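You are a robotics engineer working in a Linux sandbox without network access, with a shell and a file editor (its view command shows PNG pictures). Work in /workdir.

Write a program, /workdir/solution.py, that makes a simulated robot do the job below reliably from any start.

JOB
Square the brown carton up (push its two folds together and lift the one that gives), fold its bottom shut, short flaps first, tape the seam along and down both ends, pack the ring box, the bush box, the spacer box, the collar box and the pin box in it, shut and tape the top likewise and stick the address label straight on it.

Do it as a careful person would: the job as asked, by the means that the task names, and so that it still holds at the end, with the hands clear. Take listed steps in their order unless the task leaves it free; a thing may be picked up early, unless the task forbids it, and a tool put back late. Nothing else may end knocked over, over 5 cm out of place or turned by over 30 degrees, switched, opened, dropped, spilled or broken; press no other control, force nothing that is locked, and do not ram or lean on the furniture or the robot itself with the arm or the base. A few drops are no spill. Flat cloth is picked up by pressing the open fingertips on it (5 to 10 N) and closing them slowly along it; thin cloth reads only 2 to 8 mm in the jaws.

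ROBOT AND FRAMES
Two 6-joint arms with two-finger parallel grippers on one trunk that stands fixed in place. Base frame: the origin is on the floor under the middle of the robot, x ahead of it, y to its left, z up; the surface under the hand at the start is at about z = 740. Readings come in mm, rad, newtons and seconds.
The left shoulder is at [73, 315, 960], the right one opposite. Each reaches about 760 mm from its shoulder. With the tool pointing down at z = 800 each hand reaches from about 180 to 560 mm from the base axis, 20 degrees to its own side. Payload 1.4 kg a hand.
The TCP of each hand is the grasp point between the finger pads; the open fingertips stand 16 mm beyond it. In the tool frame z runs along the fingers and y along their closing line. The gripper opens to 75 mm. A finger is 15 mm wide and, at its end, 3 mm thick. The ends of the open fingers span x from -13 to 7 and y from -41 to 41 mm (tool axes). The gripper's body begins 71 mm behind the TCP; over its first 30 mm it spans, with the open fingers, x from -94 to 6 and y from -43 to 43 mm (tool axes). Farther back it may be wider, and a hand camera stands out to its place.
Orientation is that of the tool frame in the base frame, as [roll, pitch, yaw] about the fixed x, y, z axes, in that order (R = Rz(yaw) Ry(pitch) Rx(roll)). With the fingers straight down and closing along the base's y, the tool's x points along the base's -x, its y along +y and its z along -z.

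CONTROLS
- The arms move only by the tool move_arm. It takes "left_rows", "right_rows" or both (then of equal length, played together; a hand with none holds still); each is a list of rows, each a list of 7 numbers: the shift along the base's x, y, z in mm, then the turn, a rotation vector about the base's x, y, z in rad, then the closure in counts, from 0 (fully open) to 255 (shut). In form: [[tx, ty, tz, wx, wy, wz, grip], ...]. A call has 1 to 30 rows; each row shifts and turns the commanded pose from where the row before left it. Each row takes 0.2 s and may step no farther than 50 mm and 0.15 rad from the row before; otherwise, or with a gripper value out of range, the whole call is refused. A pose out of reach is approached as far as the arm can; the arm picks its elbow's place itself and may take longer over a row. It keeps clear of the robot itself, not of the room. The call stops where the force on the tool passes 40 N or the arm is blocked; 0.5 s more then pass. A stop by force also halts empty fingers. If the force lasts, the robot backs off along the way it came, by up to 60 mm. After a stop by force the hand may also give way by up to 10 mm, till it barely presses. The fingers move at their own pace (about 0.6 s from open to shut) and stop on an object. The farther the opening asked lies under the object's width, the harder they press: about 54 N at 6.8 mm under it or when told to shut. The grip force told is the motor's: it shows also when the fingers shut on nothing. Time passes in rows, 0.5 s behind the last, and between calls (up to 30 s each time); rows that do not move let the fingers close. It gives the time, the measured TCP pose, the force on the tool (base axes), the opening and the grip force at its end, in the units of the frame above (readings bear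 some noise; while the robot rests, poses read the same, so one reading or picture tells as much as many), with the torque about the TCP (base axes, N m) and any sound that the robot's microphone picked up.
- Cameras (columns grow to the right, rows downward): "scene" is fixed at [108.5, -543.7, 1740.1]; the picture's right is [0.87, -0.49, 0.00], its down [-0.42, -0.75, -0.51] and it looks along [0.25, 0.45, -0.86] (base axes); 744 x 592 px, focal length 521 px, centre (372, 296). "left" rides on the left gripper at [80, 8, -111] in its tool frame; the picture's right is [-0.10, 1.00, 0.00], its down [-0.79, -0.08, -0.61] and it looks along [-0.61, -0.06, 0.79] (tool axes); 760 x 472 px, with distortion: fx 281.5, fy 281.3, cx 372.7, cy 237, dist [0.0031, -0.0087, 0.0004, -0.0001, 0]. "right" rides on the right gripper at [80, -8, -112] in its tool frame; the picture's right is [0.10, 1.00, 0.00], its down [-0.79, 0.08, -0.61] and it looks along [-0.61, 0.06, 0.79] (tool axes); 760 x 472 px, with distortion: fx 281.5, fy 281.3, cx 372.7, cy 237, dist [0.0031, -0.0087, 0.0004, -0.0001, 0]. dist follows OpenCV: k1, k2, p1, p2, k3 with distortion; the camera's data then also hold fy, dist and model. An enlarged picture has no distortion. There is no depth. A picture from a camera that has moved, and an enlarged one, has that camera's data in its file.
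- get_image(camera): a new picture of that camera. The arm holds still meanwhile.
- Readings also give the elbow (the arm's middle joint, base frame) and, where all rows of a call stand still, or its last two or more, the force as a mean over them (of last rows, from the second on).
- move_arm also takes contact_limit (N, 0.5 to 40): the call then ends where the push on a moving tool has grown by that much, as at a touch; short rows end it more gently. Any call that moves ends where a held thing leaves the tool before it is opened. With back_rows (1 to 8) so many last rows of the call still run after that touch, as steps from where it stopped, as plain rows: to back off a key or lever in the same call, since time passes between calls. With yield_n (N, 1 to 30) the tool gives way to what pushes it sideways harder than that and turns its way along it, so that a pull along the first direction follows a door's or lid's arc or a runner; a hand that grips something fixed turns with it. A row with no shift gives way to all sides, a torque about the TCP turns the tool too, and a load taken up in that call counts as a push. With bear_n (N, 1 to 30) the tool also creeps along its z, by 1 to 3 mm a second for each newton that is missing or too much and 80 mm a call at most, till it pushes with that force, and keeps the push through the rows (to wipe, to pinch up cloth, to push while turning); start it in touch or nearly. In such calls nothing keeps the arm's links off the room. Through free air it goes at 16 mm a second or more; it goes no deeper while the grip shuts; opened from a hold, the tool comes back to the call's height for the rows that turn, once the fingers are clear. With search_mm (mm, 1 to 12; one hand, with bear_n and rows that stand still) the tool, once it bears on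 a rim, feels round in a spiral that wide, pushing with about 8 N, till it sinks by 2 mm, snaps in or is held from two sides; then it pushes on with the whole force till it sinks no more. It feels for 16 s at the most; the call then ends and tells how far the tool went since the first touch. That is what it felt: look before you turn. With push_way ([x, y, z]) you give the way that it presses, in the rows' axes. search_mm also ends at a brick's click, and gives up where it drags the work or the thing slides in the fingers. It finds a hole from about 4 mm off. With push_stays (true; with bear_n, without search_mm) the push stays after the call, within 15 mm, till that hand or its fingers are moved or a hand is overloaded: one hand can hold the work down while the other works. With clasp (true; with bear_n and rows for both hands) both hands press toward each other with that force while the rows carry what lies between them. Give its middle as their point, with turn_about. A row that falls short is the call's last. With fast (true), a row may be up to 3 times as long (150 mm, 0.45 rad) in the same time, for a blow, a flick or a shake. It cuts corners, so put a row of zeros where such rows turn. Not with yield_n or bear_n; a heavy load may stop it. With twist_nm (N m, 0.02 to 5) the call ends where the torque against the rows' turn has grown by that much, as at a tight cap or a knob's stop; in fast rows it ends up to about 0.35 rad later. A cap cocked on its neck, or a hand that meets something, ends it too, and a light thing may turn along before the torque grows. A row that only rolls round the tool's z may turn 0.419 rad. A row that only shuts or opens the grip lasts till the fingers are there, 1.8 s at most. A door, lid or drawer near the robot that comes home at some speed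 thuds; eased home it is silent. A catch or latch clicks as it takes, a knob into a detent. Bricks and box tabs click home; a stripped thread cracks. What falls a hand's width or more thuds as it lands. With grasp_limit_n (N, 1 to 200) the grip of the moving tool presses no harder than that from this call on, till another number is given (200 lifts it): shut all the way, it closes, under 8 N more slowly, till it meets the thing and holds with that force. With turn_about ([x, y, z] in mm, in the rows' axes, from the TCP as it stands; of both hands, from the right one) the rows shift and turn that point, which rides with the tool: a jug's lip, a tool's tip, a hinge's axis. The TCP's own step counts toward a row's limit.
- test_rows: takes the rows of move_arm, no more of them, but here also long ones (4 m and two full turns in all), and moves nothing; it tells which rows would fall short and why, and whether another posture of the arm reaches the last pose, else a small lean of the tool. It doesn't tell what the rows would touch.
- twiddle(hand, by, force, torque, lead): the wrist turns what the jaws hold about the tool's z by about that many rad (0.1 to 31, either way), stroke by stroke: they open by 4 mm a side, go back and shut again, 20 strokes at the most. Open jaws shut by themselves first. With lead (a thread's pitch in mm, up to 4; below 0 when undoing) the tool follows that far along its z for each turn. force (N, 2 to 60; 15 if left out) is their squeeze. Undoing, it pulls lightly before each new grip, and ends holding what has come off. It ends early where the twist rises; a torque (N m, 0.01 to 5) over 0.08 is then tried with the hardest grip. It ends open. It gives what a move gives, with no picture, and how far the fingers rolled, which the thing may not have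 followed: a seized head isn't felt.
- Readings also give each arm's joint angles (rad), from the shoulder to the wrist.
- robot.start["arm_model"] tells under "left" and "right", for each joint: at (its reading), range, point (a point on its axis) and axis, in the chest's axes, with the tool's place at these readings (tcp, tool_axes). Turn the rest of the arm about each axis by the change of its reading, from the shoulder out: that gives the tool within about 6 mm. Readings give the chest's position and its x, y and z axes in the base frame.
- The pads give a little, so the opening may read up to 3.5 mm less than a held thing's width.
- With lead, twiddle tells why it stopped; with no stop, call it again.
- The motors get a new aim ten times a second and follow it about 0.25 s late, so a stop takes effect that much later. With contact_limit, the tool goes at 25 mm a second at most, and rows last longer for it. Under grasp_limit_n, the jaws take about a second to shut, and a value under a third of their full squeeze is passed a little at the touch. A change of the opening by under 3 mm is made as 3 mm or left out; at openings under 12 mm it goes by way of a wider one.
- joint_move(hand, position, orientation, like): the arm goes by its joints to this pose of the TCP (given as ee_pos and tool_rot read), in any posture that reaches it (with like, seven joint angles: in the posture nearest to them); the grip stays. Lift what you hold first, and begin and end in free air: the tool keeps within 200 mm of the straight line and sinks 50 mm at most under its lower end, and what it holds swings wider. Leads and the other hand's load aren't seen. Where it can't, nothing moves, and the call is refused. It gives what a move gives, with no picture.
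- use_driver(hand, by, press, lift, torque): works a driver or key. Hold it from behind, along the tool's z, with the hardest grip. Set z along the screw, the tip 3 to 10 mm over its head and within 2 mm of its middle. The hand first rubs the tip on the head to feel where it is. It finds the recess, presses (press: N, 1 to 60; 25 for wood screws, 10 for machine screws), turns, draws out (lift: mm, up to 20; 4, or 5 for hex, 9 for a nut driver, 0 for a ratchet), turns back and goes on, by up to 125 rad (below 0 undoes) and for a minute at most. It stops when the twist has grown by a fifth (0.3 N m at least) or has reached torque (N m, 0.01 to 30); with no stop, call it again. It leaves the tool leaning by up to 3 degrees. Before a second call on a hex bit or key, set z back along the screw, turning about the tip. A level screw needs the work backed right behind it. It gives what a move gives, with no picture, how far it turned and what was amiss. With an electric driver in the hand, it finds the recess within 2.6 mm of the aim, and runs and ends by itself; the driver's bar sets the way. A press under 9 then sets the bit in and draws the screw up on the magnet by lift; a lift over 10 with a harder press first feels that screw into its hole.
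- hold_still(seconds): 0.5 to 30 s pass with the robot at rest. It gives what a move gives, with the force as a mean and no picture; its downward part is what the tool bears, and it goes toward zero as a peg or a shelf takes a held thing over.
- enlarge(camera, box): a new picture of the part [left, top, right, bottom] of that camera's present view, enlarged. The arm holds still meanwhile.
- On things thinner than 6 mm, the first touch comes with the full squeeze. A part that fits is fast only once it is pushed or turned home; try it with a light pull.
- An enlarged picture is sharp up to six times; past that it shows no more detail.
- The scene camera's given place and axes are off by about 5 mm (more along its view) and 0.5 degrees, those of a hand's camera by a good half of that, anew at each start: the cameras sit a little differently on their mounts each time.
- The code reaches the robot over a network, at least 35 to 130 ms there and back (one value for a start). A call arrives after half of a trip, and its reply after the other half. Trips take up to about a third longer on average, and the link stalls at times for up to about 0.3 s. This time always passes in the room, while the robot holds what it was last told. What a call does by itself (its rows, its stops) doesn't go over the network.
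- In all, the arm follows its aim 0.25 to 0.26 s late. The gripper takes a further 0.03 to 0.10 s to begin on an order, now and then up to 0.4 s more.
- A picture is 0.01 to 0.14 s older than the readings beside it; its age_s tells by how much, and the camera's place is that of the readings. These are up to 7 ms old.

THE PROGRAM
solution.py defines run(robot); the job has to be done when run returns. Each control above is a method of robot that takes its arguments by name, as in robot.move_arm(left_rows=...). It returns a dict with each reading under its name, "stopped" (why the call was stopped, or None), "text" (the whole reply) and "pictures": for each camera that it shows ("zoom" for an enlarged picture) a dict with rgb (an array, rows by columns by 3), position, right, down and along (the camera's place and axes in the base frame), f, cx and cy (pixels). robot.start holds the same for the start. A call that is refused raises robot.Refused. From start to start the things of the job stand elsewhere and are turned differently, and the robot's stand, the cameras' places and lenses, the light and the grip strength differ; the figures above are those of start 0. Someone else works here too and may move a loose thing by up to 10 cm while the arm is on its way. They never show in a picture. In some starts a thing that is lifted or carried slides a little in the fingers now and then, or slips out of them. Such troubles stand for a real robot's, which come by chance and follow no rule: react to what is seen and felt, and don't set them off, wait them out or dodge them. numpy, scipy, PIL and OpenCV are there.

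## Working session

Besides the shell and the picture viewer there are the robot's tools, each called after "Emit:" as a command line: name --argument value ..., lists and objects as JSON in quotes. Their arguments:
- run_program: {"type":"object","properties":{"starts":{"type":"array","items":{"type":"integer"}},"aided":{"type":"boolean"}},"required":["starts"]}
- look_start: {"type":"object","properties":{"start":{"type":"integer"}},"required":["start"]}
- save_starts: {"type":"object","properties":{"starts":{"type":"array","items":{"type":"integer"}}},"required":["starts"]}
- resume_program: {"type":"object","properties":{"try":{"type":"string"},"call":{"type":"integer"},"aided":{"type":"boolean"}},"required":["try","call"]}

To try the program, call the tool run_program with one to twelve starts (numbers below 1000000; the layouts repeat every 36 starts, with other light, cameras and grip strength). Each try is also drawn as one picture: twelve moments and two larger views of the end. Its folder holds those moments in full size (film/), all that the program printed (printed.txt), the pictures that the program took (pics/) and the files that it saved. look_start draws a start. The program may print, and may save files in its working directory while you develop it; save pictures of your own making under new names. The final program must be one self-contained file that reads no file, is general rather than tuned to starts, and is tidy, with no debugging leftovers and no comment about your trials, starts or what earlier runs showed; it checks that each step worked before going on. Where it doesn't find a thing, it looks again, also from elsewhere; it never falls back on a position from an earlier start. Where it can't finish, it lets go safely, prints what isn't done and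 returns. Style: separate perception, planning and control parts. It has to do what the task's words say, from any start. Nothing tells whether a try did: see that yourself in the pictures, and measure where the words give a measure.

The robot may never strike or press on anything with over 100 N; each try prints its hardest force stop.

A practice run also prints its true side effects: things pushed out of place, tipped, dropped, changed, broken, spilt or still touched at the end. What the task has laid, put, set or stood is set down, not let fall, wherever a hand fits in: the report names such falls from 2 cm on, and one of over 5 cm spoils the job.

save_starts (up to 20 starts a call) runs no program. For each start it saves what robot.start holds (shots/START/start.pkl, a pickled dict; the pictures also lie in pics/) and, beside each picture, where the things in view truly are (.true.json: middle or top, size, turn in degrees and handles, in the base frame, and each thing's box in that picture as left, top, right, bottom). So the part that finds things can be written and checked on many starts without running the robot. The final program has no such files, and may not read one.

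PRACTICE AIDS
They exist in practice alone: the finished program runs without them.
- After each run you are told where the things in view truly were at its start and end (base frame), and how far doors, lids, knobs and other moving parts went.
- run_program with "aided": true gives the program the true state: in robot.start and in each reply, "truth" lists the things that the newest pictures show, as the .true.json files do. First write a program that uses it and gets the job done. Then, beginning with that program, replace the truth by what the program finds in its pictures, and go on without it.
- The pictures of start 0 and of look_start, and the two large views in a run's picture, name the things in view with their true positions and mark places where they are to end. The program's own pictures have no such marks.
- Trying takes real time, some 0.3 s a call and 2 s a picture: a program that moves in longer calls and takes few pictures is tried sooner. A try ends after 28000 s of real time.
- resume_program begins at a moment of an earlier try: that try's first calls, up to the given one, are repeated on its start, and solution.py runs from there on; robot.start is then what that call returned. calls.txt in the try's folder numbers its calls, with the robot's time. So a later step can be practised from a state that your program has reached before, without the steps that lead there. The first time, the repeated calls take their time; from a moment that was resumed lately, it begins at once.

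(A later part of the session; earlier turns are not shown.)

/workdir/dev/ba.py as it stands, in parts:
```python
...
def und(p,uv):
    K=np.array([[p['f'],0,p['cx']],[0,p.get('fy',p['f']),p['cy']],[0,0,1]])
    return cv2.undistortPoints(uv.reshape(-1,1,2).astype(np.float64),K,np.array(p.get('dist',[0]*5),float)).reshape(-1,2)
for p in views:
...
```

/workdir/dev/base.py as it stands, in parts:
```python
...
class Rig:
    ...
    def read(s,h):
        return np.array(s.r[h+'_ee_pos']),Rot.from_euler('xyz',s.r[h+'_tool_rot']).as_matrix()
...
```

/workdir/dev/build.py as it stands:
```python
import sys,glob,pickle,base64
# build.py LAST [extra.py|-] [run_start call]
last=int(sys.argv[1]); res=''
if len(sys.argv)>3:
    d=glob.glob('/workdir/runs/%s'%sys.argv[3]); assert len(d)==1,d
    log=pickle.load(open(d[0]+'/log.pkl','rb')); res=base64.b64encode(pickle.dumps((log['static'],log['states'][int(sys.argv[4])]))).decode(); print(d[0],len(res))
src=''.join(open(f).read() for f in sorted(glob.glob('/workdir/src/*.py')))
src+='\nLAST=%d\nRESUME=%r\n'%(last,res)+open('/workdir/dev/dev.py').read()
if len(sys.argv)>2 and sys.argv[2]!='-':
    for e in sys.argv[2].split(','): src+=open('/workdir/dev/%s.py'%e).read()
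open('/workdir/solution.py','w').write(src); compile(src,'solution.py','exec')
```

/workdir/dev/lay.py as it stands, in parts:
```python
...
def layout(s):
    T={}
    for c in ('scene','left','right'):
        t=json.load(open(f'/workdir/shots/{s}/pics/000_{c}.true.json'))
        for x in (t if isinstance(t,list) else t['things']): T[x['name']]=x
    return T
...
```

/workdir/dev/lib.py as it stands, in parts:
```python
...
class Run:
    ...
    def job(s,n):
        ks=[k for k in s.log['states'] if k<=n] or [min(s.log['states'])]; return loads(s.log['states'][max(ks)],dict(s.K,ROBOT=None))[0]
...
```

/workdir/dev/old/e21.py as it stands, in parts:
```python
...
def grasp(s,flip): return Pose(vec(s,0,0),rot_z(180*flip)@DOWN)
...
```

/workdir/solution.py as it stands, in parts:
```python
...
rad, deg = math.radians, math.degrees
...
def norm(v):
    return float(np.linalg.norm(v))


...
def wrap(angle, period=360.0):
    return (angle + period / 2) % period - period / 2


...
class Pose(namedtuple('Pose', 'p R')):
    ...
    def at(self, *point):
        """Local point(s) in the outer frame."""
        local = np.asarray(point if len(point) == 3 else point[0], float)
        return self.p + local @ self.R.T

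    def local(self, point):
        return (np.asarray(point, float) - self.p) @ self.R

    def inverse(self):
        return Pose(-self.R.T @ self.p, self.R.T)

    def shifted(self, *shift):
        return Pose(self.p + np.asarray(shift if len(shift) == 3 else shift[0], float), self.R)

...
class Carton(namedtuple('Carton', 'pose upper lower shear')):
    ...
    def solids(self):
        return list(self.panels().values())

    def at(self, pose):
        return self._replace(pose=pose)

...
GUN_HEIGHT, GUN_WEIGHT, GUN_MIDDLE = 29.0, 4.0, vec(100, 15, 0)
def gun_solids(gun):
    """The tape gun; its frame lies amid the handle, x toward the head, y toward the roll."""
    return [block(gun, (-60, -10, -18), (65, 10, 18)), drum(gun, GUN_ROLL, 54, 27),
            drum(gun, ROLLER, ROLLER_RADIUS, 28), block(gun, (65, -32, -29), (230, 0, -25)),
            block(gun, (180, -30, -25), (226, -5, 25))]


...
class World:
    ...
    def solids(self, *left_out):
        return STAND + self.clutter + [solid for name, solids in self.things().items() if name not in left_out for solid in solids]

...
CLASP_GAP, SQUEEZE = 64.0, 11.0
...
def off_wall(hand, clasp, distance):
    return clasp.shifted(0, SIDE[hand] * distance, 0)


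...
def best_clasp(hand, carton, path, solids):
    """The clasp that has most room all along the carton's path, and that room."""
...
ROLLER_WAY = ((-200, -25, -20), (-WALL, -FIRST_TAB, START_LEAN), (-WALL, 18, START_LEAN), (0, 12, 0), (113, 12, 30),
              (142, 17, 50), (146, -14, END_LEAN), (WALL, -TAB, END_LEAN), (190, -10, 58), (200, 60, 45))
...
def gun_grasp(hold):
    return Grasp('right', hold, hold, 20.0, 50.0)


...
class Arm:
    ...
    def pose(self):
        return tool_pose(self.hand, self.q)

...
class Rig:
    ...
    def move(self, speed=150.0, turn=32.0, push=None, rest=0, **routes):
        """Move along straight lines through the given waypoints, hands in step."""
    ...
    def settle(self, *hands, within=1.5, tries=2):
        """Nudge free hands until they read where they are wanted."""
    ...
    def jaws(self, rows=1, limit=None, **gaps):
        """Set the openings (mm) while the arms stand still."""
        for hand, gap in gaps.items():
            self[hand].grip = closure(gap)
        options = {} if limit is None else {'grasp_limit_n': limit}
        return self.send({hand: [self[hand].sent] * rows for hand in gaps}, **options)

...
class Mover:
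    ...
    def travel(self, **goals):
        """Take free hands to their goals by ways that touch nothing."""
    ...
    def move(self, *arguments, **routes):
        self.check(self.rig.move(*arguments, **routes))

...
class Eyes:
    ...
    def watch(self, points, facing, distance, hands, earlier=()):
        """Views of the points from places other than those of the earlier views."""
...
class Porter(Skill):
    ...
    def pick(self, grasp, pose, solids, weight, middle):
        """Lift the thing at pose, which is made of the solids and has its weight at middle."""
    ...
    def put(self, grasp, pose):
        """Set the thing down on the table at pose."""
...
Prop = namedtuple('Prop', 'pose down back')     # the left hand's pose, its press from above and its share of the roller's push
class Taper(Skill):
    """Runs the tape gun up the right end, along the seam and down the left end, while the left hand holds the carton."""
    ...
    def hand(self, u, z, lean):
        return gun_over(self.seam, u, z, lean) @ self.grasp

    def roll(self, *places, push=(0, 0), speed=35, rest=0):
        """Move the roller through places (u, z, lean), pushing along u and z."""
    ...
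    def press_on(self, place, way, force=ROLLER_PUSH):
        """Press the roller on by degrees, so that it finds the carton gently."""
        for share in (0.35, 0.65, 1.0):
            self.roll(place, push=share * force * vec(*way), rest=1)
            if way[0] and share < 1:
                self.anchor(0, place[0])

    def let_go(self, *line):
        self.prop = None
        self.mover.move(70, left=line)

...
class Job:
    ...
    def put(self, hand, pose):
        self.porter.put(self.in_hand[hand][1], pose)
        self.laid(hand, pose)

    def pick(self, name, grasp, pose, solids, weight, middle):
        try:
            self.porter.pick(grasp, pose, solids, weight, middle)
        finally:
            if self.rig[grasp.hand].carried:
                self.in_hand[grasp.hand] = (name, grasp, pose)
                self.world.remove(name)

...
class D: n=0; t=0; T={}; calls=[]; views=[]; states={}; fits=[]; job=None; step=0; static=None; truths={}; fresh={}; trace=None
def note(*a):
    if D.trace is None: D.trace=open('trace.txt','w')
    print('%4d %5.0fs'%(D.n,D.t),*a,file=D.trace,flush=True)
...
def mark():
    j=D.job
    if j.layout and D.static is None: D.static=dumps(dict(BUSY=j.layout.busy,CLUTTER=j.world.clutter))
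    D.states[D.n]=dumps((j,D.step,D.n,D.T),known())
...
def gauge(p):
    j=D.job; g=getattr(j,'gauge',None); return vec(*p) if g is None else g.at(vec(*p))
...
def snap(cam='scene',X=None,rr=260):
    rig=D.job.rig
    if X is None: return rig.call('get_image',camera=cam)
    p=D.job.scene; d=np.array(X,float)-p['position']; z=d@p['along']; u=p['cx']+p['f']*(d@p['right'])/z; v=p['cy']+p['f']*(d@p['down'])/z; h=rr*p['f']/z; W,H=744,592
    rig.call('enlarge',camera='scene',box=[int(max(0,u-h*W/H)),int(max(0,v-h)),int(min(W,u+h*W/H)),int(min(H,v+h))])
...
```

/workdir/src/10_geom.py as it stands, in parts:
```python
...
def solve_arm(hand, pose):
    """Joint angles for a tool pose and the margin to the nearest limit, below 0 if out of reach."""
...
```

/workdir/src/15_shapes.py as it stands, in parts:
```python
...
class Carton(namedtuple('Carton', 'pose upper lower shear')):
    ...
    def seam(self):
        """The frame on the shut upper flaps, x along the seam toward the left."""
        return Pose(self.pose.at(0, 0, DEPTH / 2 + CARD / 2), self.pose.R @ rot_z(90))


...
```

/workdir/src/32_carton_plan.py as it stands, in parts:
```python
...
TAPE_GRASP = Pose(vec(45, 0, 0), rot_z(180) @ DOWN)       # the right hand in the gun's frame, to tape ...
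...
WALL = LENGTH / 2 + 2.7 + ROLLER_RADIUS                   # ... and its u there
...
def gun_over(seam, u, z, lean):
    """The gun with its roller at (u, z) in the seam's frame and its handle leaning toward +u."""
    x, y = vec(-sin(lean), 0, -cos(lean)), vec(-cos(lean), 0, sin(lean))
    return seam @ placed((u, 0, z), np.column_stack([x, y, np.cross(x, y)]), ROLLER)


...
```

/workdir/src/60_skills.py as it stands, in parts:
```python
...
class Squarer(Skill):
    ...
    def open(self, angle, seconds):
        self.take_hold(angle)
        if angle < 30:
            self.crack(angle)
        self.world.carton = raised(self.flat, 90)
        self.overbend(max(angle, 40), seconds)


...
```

```bash
cd /workdir && for d in runs/*; do n=$(cat $d/trace.txt $d/printed.txt 2>/dev/null | grep -c "rip\b"); [ "$n" != 0 ] && echo -n "$(basename $d):$n "; done; echo; for r in 076 083 084; do echo "--- $r"; grep "roll\|heard\|> [fhas]" runs/${r}_start1/trace.txt | sed 's/np.float64//g' | cut -c1-100 | head -42; done
```

```text
032_start6:2 034_start6:1 035_start6:2 036_start6:3 042_start6:1 044_start6:2 049_start6:3 050_start6:4 051_start6:6 052_start6:5 063_start1:5 063_start20:5 063_start6:4 071_start1:5 074_start1:6 075_start1:6 077_start1:1 078_start1:6 079_start1:8 083_start1:5 084_start1:1 085_start1:1 
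--- 076
 295   518s > first_end
 302   534s    roll (-134.7, -54.0, -15.0) [2.4 0. ] [-137.9   -0.6  -57.9]
 303   535s    roll (-134.7, -54.0, -15.0) [4.5 0. ] [-133.3   -0.8  -57. ]
 304   536s    roll (-134.7, -54.0, -15.0) [7. 0.] [-133.    -1.4  -56.5]
 305   538s    roll (-134.7, -10, -15.0) (7.0, 0) [-132.4    1.6  -20.6]
 306   540s    roll (-137.7, -10, -15.0)  [-136.6    2.2  -16.2]
 307   541s > hold_flaps
 315   554s > along_seam
 316   557s    roll (-98, 20, -15.0)  [-99.5  -0.9  14. ]
 317   558s    roll (-100, 12, -12) [ 0.  -2.4] [-100.3   -0.4   11. ]
 318   559s    roll (-100, 12, -12) [ 0.  -4.5] [-100.3   -0.5   10.9]
 319   560s    roll (-100, 12, -12) [ 0. -7.] [-100.9   -0.3   10.7]
 320   563s    roll (-40, 12, -10) (0.5, -7.0) [-46.8  -1.5  10.8]
 324   577s    roll (113, 12, 30) (0.5, -7.0) [112.9  -1.2  10.4]
 324   577s > second_end
 325   582s    roll (146, -14, 62.0)  [145.3  -0.8 -20.2]
 331   598s    roll (138, -14, 62.0)  [136.    0.1 -18. ]
 332   599s    roll (134.7, -14, 62.0) [-2.4  0. ] [132.7  -0.  -19.7]
 333   600s    roll (134.7, -14, 62.0) [-4.5  0. ] [132.3   0.2 -19.3]
 334   602s    roll (134.7, -14, 62.0) [-7.  0.] [126.4   2.7 -17.4]
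 335   604s    roll (134.7, -54.0, 62.0) (-7.0, 0) [125.6   5.5 -59.1]
 336   605s    roll (140.7, -54.0, 62.0)  [135.6   5.6 -58.9]
 339   616s    roll (200, 60, 45)  [200.9   0.   55.2]
--- 083
 629  1156s > first_end
 636  1173s    roll (-134.7, -72.0, -15.0) [2.5 0. ] [-136.5    0.1  -76.7]
 637  1174s   ! heard: rip
 637  1174s    roll (-134.7, -72.0, -15.0) [4.6 0. ] [-134.7   -0.1  -76.4]
 638  1175s    roll (-134.7, -72.0, -15.0) [7.2 0. ] [-132.6    0.4  -77.2]
 639  1178s    roll (-134.7, -8, -15.0) ((7.15), 0) [-129.9    1.6  -16.7]
 640  1180s    roll (-137.7, -8, -15.0)  [-138.2    0.9  -14.4]
 641  1181s > hold_flaps
 649  1194s > along_seam
 650  1196s    roll (-98, 20, -15.0)  [-101.5   -1.3   18.1]
 651  1197s    roll (-100, 12, -12) [ 0.  -2.3] [-100.1   -0.2    9.8]
 652  1198s    roll (-100, 12, -12) [ 0.  -4.2] [-100.5   -0.3    9.3]
 653  1200s    roll (-100, 12, -12) [ 0.  -6.5] [-101.2   -0.4    9.5]
 654  1202s   ! heard: snap
 654  1202s    roll (-40, 12, -10) (0.5, -6.5) [-43.2  -1.1   8.7]
 658  1216s    roll (113, 12, 30) (0.5, -6.5) [119.4  -0.8   6.2]
 658  1216s > second_end
 659  1221s    roll (146, -14, 62.0)  [144.4  -0.1 -18.5]
 665  1237s    roll (138, -14, 62.0)  [138.2  -1.3 -16. ]
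 666  1239s    roll (134.7, -14, 62.0) [-2.3  0. ] [133.7   0.6 -17. ]
 667  1240s    roll (134.7, -14, 62.0) [-4.2  0. ] [134.2   0.6 -17.6]
 668  1241s    roll (134.7, -14, 62.0) [-6.5  0. ] [134.    0.5 -17.4]
 669  1243s   ! heard: rip
 669  1243s    roll (134.7, -56.0, 62.0) (-6.5, 0) [132.5   1.6 -55.7]
 670  1244s    roll (140.7, -56.0, 62.0)  [136.7   1.7 -56.8]
 674  1260s   ! heard: snap
 674  1260s    roll (200, 60, 45)  [201.2  -1.8  56.2]
 702  1311s > first_end
 709  1328s    roll (-134.7, -72.0, -15.0) [2.5 0. ] [-138.    -0.1  -77.8]
 710  1329s   ! heard: rip
 710  1329s    roll (-134.7, -72.0, -15.0) [4.6 0. ] [-132.3    0.   -78.3]
 711  1330s    roll (-134.7, -72.0, -15.0) [7.2 0. ] [-134.9   -0.4  -76.9]
 712  1333s   ! heard: rip
 712  1333s    roll (-134.7, -8, -15.0) ((7.15), 0) [-133.8    0.9  -15.6]
 713  1335s    roll (-137.7, -8, -15.0)  [-136.1    2.6  -15.5]
 714  1336s > hold_flaps
 722  1350s > along_seam
 723  1352s    roll (-98, 20, -15.0)  [-98.8  -1.3  17.3]
 724  1354s    roll (-100, 12, -12) [ 0.  -2.3] [-99.9  -3.8  14.7]
 725  1355s    roll (-100, 12, -12) [ 0.  -4.2] [-100.2   -3.4   15.1]
 726  1356s    roll (-100, 12, -12) [ 0.  -6.5] [-100.1   -3.    14. ]
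 727  1359s   ! heard: snap
--- 084
 629  1156s > first_end
 636  1172s    roll (-134.7, -72.0, -15.0) [2.5 0. ] [-136.8    1.   -77.2]
 637  1174s    roll (-134.7, -72.0, -15.0) [4.6 0. ] [-133.8    0.7  -77.2]
 638  1175s    roll (-134.7, -72.0, -15.0) [7.2 0. ] [-134.3    0.3  -76.6]
 639  1178s    roll (-134.7, -8, -15.0) ((7.15), 0) [-131.7    0.5  -17. ]
 640  1179s    roll (-137.7, -8, -15.0)  [-136.3    2.3  -14.7]
 641  1181s    roll (-146.7, -72.0, -15.0)  [-146.2    1.3  -74. ]
 642  1183s    roll (-134.7, -72.0, -15.0) [3.2 0. ] [-135.7    0.9  -77.7]
 643  1184s    roll (-134.7, -72.0, -15.0) [5.9 0. ] [-135.5    0.7  -77.7]
 644  1185s    roll (-134.7, -72.0, -15.0) [9.1 0. ] [-134.8    0.3  -77.4]
 645  1188s    roll (-134.7, -8, -15.0) ((9.1), 0) [-130.9    1.8  -16.6]
 646  1189s    roll (-137.7, -8, -15.0)  [-136.8    3.1  -14.9]
 647  1191s    roll (-146.7, -72.0, -15.0)  [-146.5   -0.4  -73.2]
 648  1193s   ! heard: rip
 648  1193s    roll (-134.7, -72.0, -15.0) [3.9 0. ] [-140.4    0.1  -77.2]
 649  1194s    roll (-134.7, -72.0, -15.0) [7.2 0. ] [-132.     0.5  -73.4]
 650  1195s    roll (-134.7, -72.0, -15.0) [11.  0.] [-133.2   -0.9  -72.2]
 651  1198s    roll (-134.7, -8, -15.0) ((11.049999999999999), 0) [-128.     3.2  -17.7]
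 652  1200s    roll (-137.7, -8, -15.0)  [-141.9   -1.2  -12. ]
 654  1201s > hold_flaps
```

```bash
cd /workdir && for r in 063_start1 063_start20 063_start6 071_start1 074_start1 075_start1 078_start1; do echo "--- $r"; grep "roll\|heard\|> [fhas]" runs/${r}/trace.txt | sed 's/np.float64//g' | sed -n '/first_end/,$p' | cut -c1-90 | head -11; done; for r in 032 035 042 044 049 052; do echo "--- $r"; grep -i -B1 "rip\b\|snap" runs/${r}_start6/printed.txt | cut -c1-150 | head -8; done; ls runs/052_start6
```

```text
--- 063_start1
 247   438s > first_end
 248   440s    roll (-160, -54.0, -15.0)  [-158.4    1.4  -58. ]
 251   444s    roll (-134.7, -54.0, -15.0) [2. 0.] [-142.3    0.5  -57.7]
 252   446s    roll (-134.7, -54.0, -15.0) [3. 0.] [-132.9    0.7  -55.9]
 253   447s   ! heard: rip
 253   447s    roll (-134.7, -54.0, -15.0) [4. 0.] [-135.1    0.8  -57. ]
 254   449s    roll (-134.7, -10, -15.0) (4.5, 0) [-125.2    2.7  -20.7]
 255   451s    roll (-98, 20, -15.0)  [-100.3   -2.1   18.8]
 255   451s > along_seam
 256   453s    roll (-100, 12, -12) [ 0. -2.] [-99.7   1.1   6.5]
 257   454s    roll (-100, 12, -12) [ 0. -3.] [-99.1   0.9   7.2]
--- 063_start20
 318   573s > first_end
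 319   575s    roll (-160, -54.0, -15.0)  [-157.8    2.9  -57.2]
 321   578s    roll (-134.7, -54.0, -15.0) [2. 0.] [-133.2    0.5  -54.6]
 322   579s    roll (-134.7, -54.0, -15.0) [3. 0.] [-133.9   -0.6  -55.2]
 323   580s    roll (-134.7, -54.0, -15.0) [4. 0.] [-134.5   -0.5  -55.2]
 324   582s   ! heard: rip
 324   582s    roll (-134.7, -54.0, -15.0) [5. 0.] [-128.2    0.4  -55.7]
 325   584s    roll (-134.7, -10, -15.0) (5.5, 0) [-111.4    7.7  -17.3]
 326   586s    roll (-98, 20, -15.0)  [-97.6   1.5  17.7]
 326   586s > along_seam
 327   588s   ! heard: snap, rip
--- 063_start6
 270   482s > first_end
 271   484s    roll (-160, -54.0, -15.0)  [-158.4   -0.4  -57.5]
 274   489s   ! heard: rip
 274   489s    roll (-134.7, -54.0, -15.0) [2. 0.] [-135.3   -3.4  -52.2]
 275   491s    roll (-134.7, -10, -15.0) (2.5, 0) [-133.1    3.3  -17.1]
 276   493s    roll (-98, 20, -15.0)  [-93.6   0.1  19.1]
 276   493s > along_seam
 277   494s   ! heard: snap, rip
 277   494s    roll (-100, 12, -12) [ 0. -2.] [-99.2   4.1   4. ]
 278   497s    roll (-50, 12, -10) (0.5, -2.5) [-46.    4.8   4.6]
 282   513s   ! heard: snap, rip, rip, rip, rip
--- 071_start1
 271   461s > first_end
 272   463s    roll (-160, -54.0, -15.0)  [-158.6    1.5  -58.7]
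 276   467s    roll (-134.7, -54.0, -15.0) [2.6 0. ] [-132.3    0.9  -56.8]
 278   468s    roll (-134.7, -54.0, -15.0) [4.5 0. ] [-134.5    0.4  -57.2]
 280   470s    roll (-134.7, -54.0, -15.0) [6.5 0. ] [-112.4    3.2  -57.6]
 282   472s   ! heard: rip
 282   472s    roll (-134.7, -10, -15.0) (6.5, 0) [-107.1    9.8  -16.7]
 284   475s    roll (-98, 20, -15.0)  [-99.7  -0.1  16.9]
 285   475s > along_seam
 286   476s   ! heard: rip
 286   476s    roll (-100, 12, -12) [ 0.  -2.6] [-99.2   0.4  10.9]
--- 074_start1
 274   481s > first_end
 275   483s    roll (-160, -54.0, -15.0)  [-159.2    1.8  -60.5]
 278   487s    roll (-134.7, -54.0, -15.0) [2.4 0. ] [-133.7    0.2  -54.5]
 279   489s    roll (-134.7, -54.0, -15.0) [4.2 0. ] [-133.9   -2.2  -56.5]
 280   490s    roll (-134.7, -54.0, -15.0) [6. 0.] [-132.7   -2.2  -56.8]
 281   492s   ! heard: rip
 281   492s    roll (-134.7, -10, -15.0) (6.0, 0) [-122.9    4.9  -18.9]
 282   494s    roll (-98, 20, -15.0)  [-99.1   0.6  16.1]
 282   494s > along_seam
 283   496s   ! heard: rip
 283   496s    roll (-100, 12, -12) [ 0.  -2.4] [-98.8  -0.2   8.8]
--- 075_start1
 279   492s > first_end
 280   494s    roll (-160, -54.0, -15.0)  [-158.5    0.3  -59.4]
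 283   498s    roll (-134.7, -54.0, -15.0) [2.4 0. ] [-134.4    1.5  -57.2]
 284   499s    roll (-134.7, -54.0, -15.0) [4.5 0. ] [-134.4    0.2  -56.5]
 285   500s    roll (-134.7, -54.0, -15.0) [7. 0.] [-105.7   -0.5  -55.4]
 286   503s    roll (-134.7, -10, -15.0) (7.0, 0) [-102.4    5.1  -16.7]
 287   506s    roll (-98, 20, -15.0)  [-100.9   -1.2   18.1]
 287   506s > along_seam
 288   507s   ! heard: rip
 288   507s    roll (-100, 12, -12) [ 0.  -2.4] [-98.7   0.4   9.3]
 289   508s    roll (-100, 12, -12) [ 0.  -4.5] [-99.9   0.8   9.1]
--- 078_start1
 302   534s > first_end
 309   550s    roll (-134.7, -72.0, -15.0) [2.4 0. ] [-136.3   -0.7  -73.9]
 310   552s    roll (-134.7, -72.0, -15.0) [4.5 0. ] [-134.5   -0.6  -75.2]
 311   553s    roll (-134.7, -72.0, -15.0) [7. 0.] [-135.2   -0.4  -75.3]
 312   555s   ! heard: rip, rip
 312   555s    roll (-134.7, -8, -15.0) ((7.0), 0) [-132.6   -0.9  -18.7]
 313   557s    roll (-137.7, -8, -15.0)  [-136.2    0.6  -15.6]
 314   558s > hold_flaps
 322   572s > along_seam
 323   574s    roll (-98, 20, -15.0)  [-100.4   -1.1   15.8]
 324   576s   ! heard: rip
--- 032
== mark 169 ready t 240.7
  !! 170 heard: rip
--
   tape {'red tape gun': {'centre': [559.0, -233.0, 1007.0], 'size': [307.0, 125.0, 58.0], 'yaw': 106.0, 'tilt': 90, 'foot_top_z': [843.0, 1170.0], 'h
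  !! 172 heard: rip
--
   tape {'red tape gun': {'centre': [544.0, -191.0, 1059.0], 'size': [307.0, 125.0, 58.0], 'yaw': 112.0, 'tilt': 91, 'foot_top_z': [893.0, 1225.0], 'h
  !! 174 heard: snap
--- 035
== mark 184 ready t 255.9
  !! 185 heard: rip
--
   #194 bb=90 fb=90 lb=93 rb=93 bw=92 lw=88 rw=88 [398.0, -28.0, 876.0] [240.0, 101.0, 4.0] -68.0 90
  !! 195 heard: rip, rip
--- 042
228 5 (135, -45, 88) [130.5   2.4 -47.6  88. ] [62.1 29.1 -1.8]
  !! 229 heard: snap, rip
--- 044
224 0 (136, -14, 88) [139.   -0.7 -16.1  87.7] [60.8 29.9 -1.4]
  !! 225 heard: rip
--
225 7 (135, -14, 88) [130.8   0.6 -24.6  87.6] [58.2 27.7  3.6]
  !! 226 heard: rip
--
== mark 226 stuck t 325.7
  !! 230 heard: snap
--- 049
== mark 459 ready t 726.2
  !! 460 heard: rip
--
   #461 lb=90 bt=90 ft=90 lt=90 rt=93 bw=91 lw=89 [531.0, -51.0, 792.0] [240.0, 101.0, 4.0] -72.0 90
  !! 462 heard: rip
--
464 (-116, 25, -15) [-122.1    0.    27.9  -14.4] [ 8.  -1.6 -4.1]
  !! 465 heard: rip
--- 052
== mark 463 free t 740.8
  !! 464 heard: rip, rip, rip, rip
  !! 465 heard: rip
--
3 [133.3   0.8 -13.4] 
  !! 474 heard: rip
4 [133.3   0.3 -12.5] heard: rip
  !! 475 heard: rip
calls.txt
film
film.png
log.pkl
pics
printed.txt
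solution.py
```

```bash
cd /workdir && cat dev/lib.py | head -60; python3 - <<'E'
exec(open('dev/lib.py').read())
r=Run('085_start1'); j=r.job(622); seam=j.world.carton.seam; print(seam.p,seam.yaw,j.world.carton.upper)
for lean in (-15,-25,-35,-45):
    print(lean,[ (solve_arm('right',gun_over(seam,-WALL,z,lean)@TAPE_GRASP)[0].round(0), round(solve_arm('right',gun_over(seam,-WALL,z,lean)@TAPE_GRASP)[1])) for z in (-72,18)])
for n,T in r.truths.items():
    if 'red tape gun' in T: print(n,T['red tape gun'])
E
```

```text
import glob,json
from PIL import Image
for _f in sorted(glob.glob('/workdir/src/*.py')): exec(compile(open(_f).read(),_f,'exec'))
LAST=99;RESUME=''
exec(open('/workdir/dev/dev.py').read())
def loadpic(f):
    p=json.load(open(f[:-4]+'.json')); p['rgb']=np.array(Image.open(f).convert('RGB')); return p
class Run:
    def __init__(s,name):
        d=glob.glob('/workdir/runs/%s'%name if 'start' in name else '/workdir/runs/%s_*'%name); assert len(d)==1,d
        s.dir=d[0]; s.log=pickle.load(open(s.dir+'/log.pkl','rb')); s.meta=loads(s.log['views']); s.fits=loads(s.log['fits']); s.K=loads(s.log['static']) if s.log['static'] else {}
        s.truths=s.log['truths']; s.calls={c[0]:c for c in s.log['calls']}; s.last=s.job(10**6) if s.log['states'] else None; s.first=min(s.calls)-1
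    def job(s,n):
        ks=[k for k in s.log['states'] if k<=n] or [min(s.log['states'])]; return loads(s.log['states'][max(ks)],dict(s.K,ROBOT=None))[0]
    def file(s,n,cam='*'):
        F=sorted((f for f in glob.glob(s.dir+'/pics/*.png') if f.endswith(('left.png','right.png'))),key=lambda f:int(f.split('/')[-1].split('_')[0]))
        return dict(zip(sorted(s.meta)[::-1],F[::-1]))[n]
    def view(s,n):
        h,read,bend,gap,pose,arms=s.meta[n]; v=View(h,loadpic(s.file(n,h)),read,bend,gap); v.pose,v.arms,v.n=pose,arms,n
        balance(v,s.last.eyes.usual[h]); return v
    def true(s,n,name):
        t=s.truths[n].get(name); g=getattr(s.last,'gauge',ORIGIN); return t and g@flat_pose(*t['centre'][:2],t['yaw'],t['centre'][2])
def draw(v,solids,colour=(0,255,0),im=None,k=1):
    im=cv2.resize(v.rgb,None,fx=k,fy=k,interpolation=cv2.INTER_CUBIC) if im is None else im
    if solids:
        _,px,_=edges_in(v,solids,[edge_points(x,5.0) for x in solids],[])
        for p in px: cv2.circle(im,tuple(int(c) for c in (p+.5)*k),1 if k>1 else 0,colour,-1)
    return im
def sheet(ims,cols=2,f='/workdir/view/a.png',scale=1):
    ims=list(ims)
    while len(ims)%cols: ims.append(ims[0]*0)
    im=np.vstack([np.hstack(ims[i:i+cols]) for i in range(0,len(ims),cols)])
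    if scale!=1: im=cv2.resize(im,None,fx=scale,fy=scale,interpolation=cv2.INTER_AREA)
    Image.fromarray(im).save(f)
[453.4 -89.1 845.8] 121.90911958088432 {'far': np.float64(44.57773778039028), 'left': np.float64(91.26628450971593), 'near': np.float64(60.45819441733322), 'right': np.float64(94.39428887961215)}
-15 [(array([-11.,  30., 126., -66.,  47.,  16.]), 22), (array([-11.,  16., 120., -46.,  47.,  16.]), 42)]
-25 [(array([-15.,  37., 120., -67.,  44.,  26.]), 21), (array([-15.,  23., 115., -48.,  43.,  26.]), 40)]
-35 [(array([-18.,  45., 113., -67.,  41.,  36.]), 21), (array([-18.,  31., 110., -51.,  40.,  36.]), 37)]
-45 [(array([-20.,  53., 106., -69.,  38.,  46.]), 19), (array([-20.,  39., 105., -54.,  38.,  46.]), 34)]
678 {'name': 'red tape gun', 'centre': [444.0, -515.0, 769.0], 'size': [307.0, 125.0, 58.0], 'yaw': -90.0, 'tilt': 0, 'foot_top_z': [740.0, 798.0], 'handles': [[427.0, -422.0, 769.0]]}
```

```bash
cd /workdir && cat src/40_ctrl.py src/50_moves.py
```

```text
# =============================================================================
# Control: soft arms with friction
# =============================================================================

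JOINT_READINGS = [0, 1, 3, 4, 5, 6]
JOINT_DRAG = vec(0.33, 0.27, 0.35, 0.50, 0.72, 0.75)      # degrees that friction holds a joint back ...
DRAG_BY_LOAD = vec(0.09, 0.095, 0.09, 0.33, 0.33, 0.33)   # ... and more for each N m that it bears
JOINT_SAG = vec(0.05, -0.08, -0.28, 0.1, 0, 0)
JOINT_FLEX = vec(0.05, 0.055, 0.03, 0.21, 0.3, 0.3)       # degrees for each N m that the readings do not show
BACKLASH = vec(0.18, 0.05, 0.05, 0.04, 0.11, 0.06)
LINK_WEIGHTS = ((11.8, (0, 0, 132)), (9.8, (130, 0, 50)), (4.4, (70, 0, 40)), (3.9, (30, 0, 0)), (7.4, (-40, 0, -80)))
ROW_TIME, ROW_SHIFT, ROW_TURN, CALL_ROWS = 0.2, 48.0, 8.3, 30
OPEN, SHUT, FULL_GAP = 0, 255, 75.0


def closure(gap):
    return int(round(np.clip(SHUT * (1 - gap / FULL_GAP), OPEN, SHUT)))


def row_between(start, end):
    return np.r_[end.p - start.p, to_rotvec(end.R @ start.R.T)]


def weight_torques(hand, q):
    """What the arm's own weight asks of the shoulder, elbow and wrist."""
    links = arm_links(hand, q)
    way = links[0].R[:, 0] * cos(q[1]) + links[0].R[:, 2] * sin(q[1])
    torques = np.zeros(6)
    for j in range(3):
        torques[j + 1] = -sum(weight * (link.at(middle) - links[j].p) @ way
                              for link, (weight, middle) in list(zip(links, LINK_WEIGHTS))[j:]) / 1000
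    return torques


class Arm:
    """One arm's state: where it is wanted, what was sent and what it reads."""

    def __init__(self, hand, reply):
        self.hand = hand
        self.fault = np.zeros(12)       # true less read: joint angles, the camera's place and its turn
        self.lead = np.zeros(6)         # added to the command to overcome friction
        self.torque = np.zeros(6)       # what the joints are asked to exert on the world
        self.load = None                # weight and its middle (tool frame) of what is carried
        self.carried = []               # its shape (tool frame)
        self.grip = OPEN
        self.take(reply)
        self.forget_command()

    def take(self, reply):
        self.read = np.degrees(np.array(reply[self.hand + '_joint angles'])[JOINT_READINGS])
        self.opening = float(reply[self.hand + '_finger_gap'])
        self.force = np.array(reply[self.hand + '_force'], float)

    def forget_command(self):
        """Take the arm's present place as its command, as after a stop."""
        self.lead, self.torque = np.zeros(6), np.zeros(6)
        self.aim = self.pose
        self.sent, self.homed = tool_pose(self.hand, self.read), False

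    def correct(self, fault):
        """Take on newly learnt faults; the arm stays where it is."""
        self.aim = tool_pose(self.hand, solve_arm(self.hand, self.aim)[0] + fault[:6] - self.fault[:6])
        self.fault = fault

    def bend(self, q):
        return -JOINT_FLEX * (weight_torques(self.hand, q) + self.torque) - BACKLASH * np.clip(self.lead / 0.3, -1, 1)

    @property
    def q(self):
        return self.read + self.fault[:6] + self.bend(self.read)

    @property
    def pose(self):
        return tool_pose(self.hand, self.q)

    @property
    def body(self):
        return Body(self.hand, solve_arm(self.hand, self.aim)[0], self.opening, self.carried)

    @property
    def miss(self):
        """Joint angles still missing to the aim."""
        return solve_arm(self.hand, self.aim)[0] - self.q

    def drag(self, q):
        return JOINT_DRAG + DRAG_BY_LOAD * np.abs(weight_torques(self.hand, q) + self.torque)

    def command(self, q):
        q = q - self.fault[:6] - self.bend(q) + JOINT_SAG + self.lead + np.degrees(self.torque / JOINT_STIFFNESS)
        return tool_pose(self.hand, np.clip(q, LIMITS[:, 0] + 0.3, LIMITS[:, 1] - 0.3))

    def commands(self, path, push):
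        """Poses to send so that the tool truly follows path while exerting push(pose)."""
        before = solve_arm(self.hand, self.aim)[0]
        before -= np.clip(self.miss, -0.6, 0.6)
        torque, out = self.torque, []
        for i, pose in enumerate(path):
            q = solve_arm(self.hand, pose)[0]
            asked = push(pose) if push else np.zeros(6)
            if self.load:
                asked = asked + wrench(pose, self.load[0] * UP, self.load[1])
            share = min(1.0, (i + 1) / min(3, len(path)))
            self.torque = torque + share * (joint_torques(self.hand, q, asked) - torque)
            drag = 0.95 * self.drag(q)
            self.lead = np.clip(self.lead + 5 * (q - before), -drag, drag)
            out.append(self.command(q))
            before = q
        self.aim = path[-1]
        return out

    def nudges(self):
        """Poses to send that ease each joint up to its aim."""
        q, miss = solve_arm(self.hand, self.aim)[0], self.miss
        drag, way = self.drag(q), np.sign(miss)
        short = way * self.lead > 0.7 * drag
        lead = np.where(short, self.lead + 0.9 * miss, 0.85 * drag * way)
        lead = np.clip(np.where(np.abs(miss) > 0.15, lead, self.lead), -3.5, 3.5)
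        start, out = self.lead, []
        for share in (0.55, 0.8, 0.93, 1.0):
            self.lead = start + share * (lead - start)
            out.append(self.command(q))
        return out


def timed(routes, speed, turn_speed):
    """Sample the hands' routes (equally many waypoints each) once a row, easing in and out."""
    count = len(next(iter(routes.values())))
    spans = []
    for i in range(count - 1):
        gaps = [route[i].gap(route[i + 1]) for route in routes.values()]
        spans.append(max(1e-6, max(max(d / speed, a / turn_speed) for d, a in gaps)))
    marks = np.r_[0, np.cumsum(spans)]
    rows = int(math.ceil(marks[-1] / ROW_TIME + 1.2))
    weights = np.ones(rows)
    weights[0], weights[-1] = 0.6, 0.3
    if rows > 3:
        weights[-2] = 0.7
    places = np.interp(np.cumsum(weights) / weights.sum() * marks[-1], marks, np.arange(count))
    paths = {}
    for hand, route in routes.items():
        index = np.minimum(places.astype(int), count - 2)
        paths[hand] = [route[i].toward(route[i + 1], s - i) for i, s in zip(index, places)]
    return paths


class Rig:
    """Both arms and the cameras."""

    def __init__(self, robot):
        self.robot = robot
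        self.arms = {hand: Arm(hand, robot.start) for hand in SIDE}
        self.stopped, self.heard = None, ''

    def __getitem__(self, hand):
        return self.arms[hand]

    def call(self, name, **arguments):
        reply = getattr(self.robot, name)(**arguments)
        if 'left_joint angles' in reply:
            for arm in self.arms.values():
                arm.take(reply)
        text = reply.get('text') or ''
        self.heard += ''.join(line for line in text.split('\n') if line.startswith('heard'))
        self.stopped = reply.get('stopped') or ('out of reach' if 'out of reach' in text else None)
        return reply

    def send(self, commands, **options):
        """Play the commanded poses; too long steps are split. False if the robot stopped early."""
        rows, self.heard = {hand: [] for hand in commands}, ''
        for step in zip(*commands.values()):
            gaps = [self[hand].sent.gap(pose) for hand, pose in zip(commands, step)]
            parts = max(1, int(math.ceil(max(max(d / ROW_SHIFT, a / ROW_TURN) for d, a in gaps))))
            for hand, pose in zip(commands, step):
                arm = self[hand]
                rows[hand] += [(row_between(arm.sent, pose) / parts).tolist() + [arm.grip]] * parts
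                arm.sent = pose
        total = len(next(iter(rows.values())))
        for first in range(0, total, CALL_ROWS):
            self.call('move_arm', **{hand + '_rows': part[first:first + CALL_ROWS] for hand, part in rows.items()},
                      **options)
            if self.stopped:
                for arm in self.arms.values():
                    arm.forget_command()
                return False
        return True

    def allows(self, **postures):
        """Whether the robot would let itself be sent through these postures, hands in step."""
        rows = {}
        for hand, way in postures.items():
            arm = self[hand]
            poses = [arm.sent] + [tool_pose(hand, q - arm.fault[:6]) for q in way]
            rows[hand + '_rows'] = [row_between(a, b).tolist() + [arm.grip] for a, b in zip(poses, poses[1:])]
        return 'every row is in reach' in self.call('test_rows', **rows)['text']

    def move(self, speed=150.0, turn=32.0, push=None, rest=0, **routes):
        """Move along straight lines through the given waypoints, hands in step."""
        routes = {hand: [route] if isinstance(route, Pose) else list(route) for hand, route in routes.items()}
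        longest = max(len(route) for route in routes.values())
        routes = {hand: [self[hand].aim] + route + route[-1:] * (longest - len(route))
                  for hand, route in routes.items()}
        paths = timed(routes, speed, turn)
        return self.send({hand: self[hand].commands(path + path[-1:] * rest, (push or {}).get(hand))
                          for hand, path in paths.items()})

    def swing(self, speed=210.0, turn=42.0, **ways):
        """Move through the given postures along straight lines in joint space."""
        routes = {}
        for hand, way in ways.items():
            way = np.array([self[hand].body.q] + list(way))
            marks = np.cumsum([0] + [joint_span(a, b) + 1e-6 for a, b in zip(way, way[1:])])
            places = np.linspace(0, marks[-1], 41)[1:]
            postures = np.column_stack([np.interp(places, marks, angles) for angles in way.T])
            routes[hand] = [tool_pose(hand, q) for q in postures]
        return self.move(speed, turn, **routes)

    def settle(self, *hands, within=1.5, tries=2):
        """Nudge free hands until they read where they are wanted."""
        for _ in range(tries):
            gaps = {hand: self[hand].aim.gap(self[hand].pose) for hand in hands}
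            commands = {hand: self[hand].nudges() for hand, (distance, angle) in gaps.items()
                        if distance > within or angle > within / 2}
            if not commands or not self.send(commands):
                break

    def jaws(self, rows=1, limit=None, **gaps):
        """Set the openings (mm) while the arms stand still."""
        for hand, gap in gaps.items():
            self[hand].grip = closure(gap)
        options = {} if limit is None else {'grasp_limit_n': limit}
        return self.send({hand: [self[hand].sent] * rows for hand in gaps}, **options)

    def look(self, *hands):
        """The views of the hands' cameras once the arms have come to rest."""
        self.send({hand: [self[hand].sent] for hand in hands})
        views = []
        for hand in hands:
            arm = self[hand]
            picture = self.call('get_image', camera=hand)['pictures'][hand]
            view = View(hand, picture, arm.read, arm.bend(arm.read), arm.opening)
            view.pose = camera_pose(view, arm.fault)
            views.append(view)
        return views

    def home(self, hand):
        """Make a small move by the joints, after which the robot's command is known exactly."""
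        arm = self[hand]
        q = np.clip(arm.read - vec(0, 0, 0, 2, 0, 0), LIMITS[:, 0] + 5, LIMITS[:, 1] - 5)
        sent = tool_pose(hand, q)
        try:
            self.call('joint_move', hand=hand, position=[float(v) for v in sent.p],
                      orientation=[float(v) for v in Rotation.from_matrix(sent.R).as_euler('xyz')],
                      like=[float(v) for v in np.radians(np.insert(q, 2, 0.0))])
        except self.robot.Refused:
            return
        arm.forget_command()
        if not self.stopped:
            arm.sent, arm.homed = sent, True


# =============================================================================
# Control: moves that know the room
# =============================================================================

ASIDE = vec(-45, 10, 95, 45, 88, 50)        # a posture out of the other hand's way


def pressing(force, tool_point=TIP):
    return lambda pose: wrench(pose, force, tool_point)


class Mover:
    """Moves the arms among the things on the table."""

    def __init__(self, rig, world):
        self.rig, self.world = rig, world

    def around(self, hand, *left_out):
        """What a hand has to keep clear of."""
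        return self.world.solids(*left_out) + body_solids(self.rig[OTHER[hand]].body)

    def travel(self, **goals):
        """Take free hands to their goals by ways that touch nothing."""
        rig = self.rig
        postures = {hand: solve_arm(hand, goal)[0] for hand, goal in goals.items()}
        if len(goals) == 2:
            ways = {hand: plan_way(rig[hand].body, q, self.world.solids()) for hand, q in postures.items()}
            if all(ways.values()) and self.keep_apart(ways):
                return self.check(rig.swing(**ways))
        for hand in sorted(goals, key=lambda hand: -room_at(hand, postures[hand], body_points(rig[hand].body), self.around(hand))):
            way = self.way(hand, postures[hand])
            if not way and len(goals) == 1 and not rig[OTHER[hand]].torque.any():
                self.check(rig.swing(**{OTHER[hand]: self.way(OTHER[hand], ASIDE) or [rig[OTHER[hand]].body.q]}))
                way = self.way(hand, postures[hand])
            if not way:
                raise Trouble('no free way for the %s hand' % hand)
            self.check(rig.swing(**{hand: way}))

    def way(self, hand, posture):
        body, solids = self.rig[hand].body, self.around(hand)
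        return plan_way(body, posture, solids) or plan_way(body, posture, solids, 10.0)

    def keep_apart(self, ways):
        """Whether the arms stay apart if they go their ways at once."""
        lines = {}
        for hand, way in ways.items():
            body = self.rig[hand].body
            lines[hand] = [body._replace(q=q) for a, b in zip([body.q] + way, way) for q in joint_line(a, b)]
        on_tool = body_points(lines['left'][0])
        for share in np.linspace(0, 0.999, 14):
            left, right = (lines[hand][int(share * len(lines[hand]))] for hand in SIDE)
            if clearance(arm_points('left', left.q, on_tool), body_solids(right)) < 35:
                return False
        return True

    def move(self, *arguments, **routes):
        self.check(self.rig.move(*arguments, **routes))

    def check(self, went_through):
        if not went_through:
            raise Stopped(self.rig.stopped)

    def stand_aside(self, *hands):
        self.travel(**{hand: tool_pose(hand, ASIDE) for hand in hands})

    def back_off(self, hand):
        """Take a hand away from whatever it is close to."""
        arm, solids = self.rig[hand], self.around(hand)
        on_tool = body_points(arm.body)

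        def room(pose):
            q, spare = solve_arm(hand, pose)
            return min(room_at(hand, q, on_tool, solids), 25) + 3 * min(spare - 2, 0)

        if room(arm.aim) < 20:
            ways = [unit(way) for way in product((-1, 0, 1), (-1, 0, 1), (0, 1)) if any(way)] + [-arm.aim.R[:, 2]]
            way = max(ways, key=lambda way: sum(room(arm.aim.shifted(far * way)) for far in (8, 16, 30, 50)) - 3 * way @ arm.aim.R[:, 2])
            self.rig.move(50, **{hand: arm.aim.shifted(50 * way)})

    def recover(self):
        """Get both hands into free air and in step with the robot's command."""
        for hand in SIDE:
            self.back_off(hand)
        for hand in SIDE:
            if not self.rig[hand].homed:
                self.rig.home(hand)

    def carry(self, path):
        """Clasp the carton's end walls between the hands and take it along the path."""
        rig, carton = self.rig, self.world.carton
        clasps = {}
        for hand in SIDE:
            clasps[hand], room = best_clasp(hand, carton, path, self.world.solids('carton'))
            if room < -12:
                raise Trouble('the %s hand cannot clasp the carton' % hand)

        def both(*frames, off=0.0):
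            return {hand: [frame @ off_wall(hand, clasp, off) for frame in frames] for hand, clasp in clasps.items()}

        def squeezing(hand):
            inward = clasps[hand].R.T @ vec(0, -SIDE[hand] * SQUEEZE, 0)
            return lambda pose: wrench(pose, pose.R @ inward + 0.6 * UP, TIP)

        push = {hand: squeezing(hand) for hand in SIDE}
        rig.jaws(left=CLASP_GAP, right=CLASP_GAP)
        self.travel(**{hand: poses[0] for hand, poses in both(path[0], off=28).items()})
        self.move(60, **both(path[0], off=7))
        rig.settle(*SIDE)
        self.move(30, push=push, rest=2, **both(path[0]))
        self.move(85, 25, push=push, **both(*path[1:-1]))
        self.move(35, 20, push=push, **both(path[-1]))
        self.world.carton = carton.at(path[-1])
        self.move(30, rest=1, **both(path[-1], off=3))
        self.move(80, **both(path[-1], off=28))
```

```bash
cd /workdir && cat > dev/x5.py <<'E'
def gun_state(s):
    snap(); T=D.fresh; t=T.get('red tape gun')
    if not t or not t.get('handles'): return note('      no gun truth',t)
    h,c=(s.seam.local(gauge(p)) for p in (t['handles'][0],t['centre'])); d=h-c
    g=s.rig['right'].pose@s.grasp.inverse(); hr,cr=s.seam.local(g.p),s.seam.local(g.at(93,17.5,0)); dr=hr-cr
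    w=T.get('brown carton right wall')
    note('      true handle',h,'lean %.1f side %.1f'%(deg(math.atan2(d[0],d[2]))-10.66,deg(math.asin(d[1]/norm(d)))),'tilt',t['tilt'],'yaw %.0f'%wrap(t['yaw']-s.seam.yaw),'| read',hr,'lean %.1f side %.1f'%(deg(math.atan2(dr[0],dr[2]))-10.66,deg(math.asin(dr[1]/norm(dr)))),'| wall',w and s.seam.local(gauge(w['centre'])),w and '%.0f'%wrap(w['yaw']-s.seam.yaw,90))
def extra(job):
    mark()
    job.pick('gun',gun_grasp(TAPE_GRASP),job.world.gun,gun_solids(job.world.gun),GUN_WEIGHT,job.world.gun.at(GUN_MIDDLE))
    s=Taper(job.mover,16); carton=s.world.carton; seam=s.seam
    clasp,_=best_clasp('left',carton,[carton.pose],s.world.solids('carton'))
    away,close,on=(carton.pose@off_wall('left',clasp,d) for d in (28,7,0))
    s.rig.jaws(left=CLASP_GAP)
    s.mover.travel(right=s.hand(*ROLLER_WAY[0]),left=away)
    s.mover.move(70,left=close)
    for w,F,lean in ((0,7,-15),(0,7,-35),(52,7,-35),(-52,7,-25)):
        s.seam=seam.shifted(w*seam.R[:,1]); s.prop=Prop(on,0,0.9); note('STRIP',w,F,lean)
        s.roll((-155,-70,lean),speed=70); s.rig.settle('right')
        if w==0: gun_state(s)
        s.press_on((-WALL,-70,lean),(1,0),F)
        for z in (-50,-30,-8):
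            s.roll((-WALL,z,lean),push=(F,0))
            if z==-30: gun_state(s)
        s.roll((-WALL-3,-8,lean)); s.roll((-230,20,-20),speed=70)
    s.let_go(away)
    job.put('right',job.layout.gun_rest)
    pts=seam.at(np.array([(-123,w,-z) for w in (-80,0,80) for z in (0,50,100)]))
    job.eyes.watch(pts,-seam.R[:,0],260,['right'])
    D.step=99
E
python3 dev/build.py 14 x5 083_start1 622 && python3 -c "import ast;ast.parse(open('solution.py').read())"
```

```text
/workdir/runs/083_start1 105008
```

Emit:
resume_program --try "083_start1" --call 622 --aided true

```text
start 1: the program ran to its end; ended at 1171 s after 14 calls; force stops 0; side effects: order carton left is still touched; order gun is still touched; picture: runs/086_start1/film.png
truly, at the start (base frame, mm): brown carton middle [441.0, 65.0, 742.0], turned -90.0 degrees; ring box middle [463.0, 315.0, 760.0], turned 2.0 degrees; brown carton inside top [397.0, 65.0, 828.0], turned -90.0 degrees; bush box middle [372.0, 427.0, 757.0], turned 162.0 degrees; spacer box middle [546.0, 300.0, 755.0], turned 70.0 degrees; collar box middle [467.0, 410.0, 756.0], turned 5.0 degrees; pin box middle [531.0, -488.0, 754.0], turned 36.0 degrees; address label middle [664.0, 286.0, 815.0], turned -88.0 degrees; brown carton back bottom flap middle [347.0, -105.0, 752.0], turned to 0.0 degrees (shut 90.0, open 0.0); brown carton front bottom flap middle [347.0, 65.0, 742.0], turned to 0.0 degrees (shut 90.0, open 0.0); brown carton right bottom flap middle [350.0, -140.0, 745.0], turned to -0.0 degrees (shut 90.0, open 0.0); brown carton left bottom flap middle [352.0, 100.0, 749.0], turned to 0.0 degrees (shut 90.0, open 0.0); brown carton back wall middle [440.0, -105.0, 752.0], turned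 to 178.0 degrees (shut 90.0, open 0.0); brown carton left wall middle [441.0, 100.0, 749.0], turned to 2.0 degrees (shut 90.0, open 0.0); brown carton back top flap middle [534.0, -106.0, 752.0], turned to 0.0 degrees (shut 90.0, open 0.0); brown carton front top flap middle [535.0, 64.0, 742.0], turned to 0.0 degrees (shut 90.0, open 0.0)
truly, at the end (base frame, mm): brown carton middle [543.0, -35.0, 792.0], turned -56.0 degrees; address label middle [664.0, 286.0, 815.0], turned -88.0 degrees; brown carton left wall middle [402.0, 18.0, 792.0], turned to 90.4 degrees (shut 90.0, open 0.0); brown carton left top flap middle [426.0, -18.0, 842.0], turned to 86.4 degrees (shut 90.0, open 0.0); red tape gun middle [594.0, -292.0, 899.0], turned 120.0 degrees; brown carton front top flap middle [518.0, -52.0, 873.0], turned to 45.2 degrees (shut 90.0, open 0.0); brown carton back wall middle [398.0, -131.0, 792.0], turned to 89.6 degrees (shut 90.0, open 0.0); brown carton back top flap middle [409.0, -124.0, 884.0], turned to 17.1 degrees (shut 90.0, open 0.0); brown carton right top flap middle [515.0, -148.0, 839.0], turned to 90.6 degrees (shut 90.0, open 0.0); brown carton right wall middle [539.0, -184.0, 792.0], turned to 90.4 degrees (shut 90.0, open 0.0); twine spool middle [660.0, -520.0, 785.0], turned -90.0 degrees; oiled paper roll middle [890.0, -400.0, 865.0], turned -90.0 degrees; label feeder middle [690.0, 286.0, 777.0], turned -88.0 degrees; leaflet middle [872.0, 27.0, 873.0], turned -88.0 degrees
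truly, parts that move: brown carton back bottom flap turns from 90 (shut) to 0 (open) degrees: 0 at the start, 0 to 0 on the way, 0 at the end; brown carton front bottom flap turns from 90 (shut) to 0 (open) degrees: 0 at the start, 0 to 0 on the way, 0 at the end; brown carton right bottom flap turns from 90 (shut) to 0 (open) degrees: -0 at the start, -0 to 89.7 on the way, 89.7 at the end; brown carton left bottom flap turns from 90 (shut) to 0 (open) degrees: 0 at the start, 0 to 0 on the way, 0 at the end; brown carton back wall turns from 90 (shut) to 0 (open) degrees: 178 at the start, 89.6 to 178 on the way, 89.6 at the end; brown carton left wall turns from 90 (shut) to 0 (open) degrees: 2 at the start, 2 to 90.4 on the way, 90.4 at the end; brown carton back top flap turns from 90 (shut) to 0 (open) degrees: 0 at the start, 0 to 17.1 on the way, 17.1 at the end; brown carton front top flap turns from 90 (shut) to 0 (open) degrees: 0 at the start, 0 to 45.2 on the way, 45.2 at the end
n
    extra(job)
    ~~~~~^^^^^
  File "solution.py", line 3220, in extra
    if w==0: gun_state(s)
             ~~~~~~~~~^^^
  File "solution.py", line 3207, in gun_state
    note('      true handle',h,'lean %.1f side %.1f'%(deg(math.atan2(d[0],d[2]))-10.66,deg(math.asin(d[1]/norm(d)))),'tilt',t['tilt'],'yaw %.0f'%wrap(t['yaw']-s.seam.yaw),'| read',hr,'lean %.1f side %.1f'%(deg(math.atan2(dr[0],dr[2]))-10.66,deg(math.asin(dr[1]/norm(dr)))),'| wall',w and s.seam.local(gauge(w['centre'])),w and '%.0f'%wrap(w['yaw']-s.seam.yaw,90))
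                                                                                                                                                                                                                                                                                                                                                   ~^^^^^^^
KeyError: 'yaw'
```

```bash
cd /workdir && sed -i "s/,w and '%.0f'%wrap(w\['yaw'\]-s.seam.yaw,90))/)/" dev/x5.py && python3 dev/build.py 14 x5 083_start1 622 && python3 - <<'E'
exec(open('dev/lib.py').read())
r=Run('086_start1')
for n,T in r.truths.items():
    print(n,T.get('red tape gun'),T.get('brown carton right wall'))
E
grep -c "w\['yaw'\]" solution.py
```

```text
/workdir/runs/083_start1 105008
636 {'name': 'red tape gun', 'centre': [594.0, -292.0, 899.0], 'size': [307.0, 125.0, 58.0], 'yaw': 120.0, 'tilt': 91, 'foot_top_z': [734.0, 1064.0], 'handles': [[597.0, -299.0, 994.0]]} {'name': 'brown carton right wall', 'centre': [539.0, -184.0, 792.0], 'moves': 'turns', 'axis': [0.0, 0.0, -1.0], 'pivot': [609.0, -135.0, 792.0], 'now': 90.4, 'shut_open': [90.0, 0.0]}
0
```

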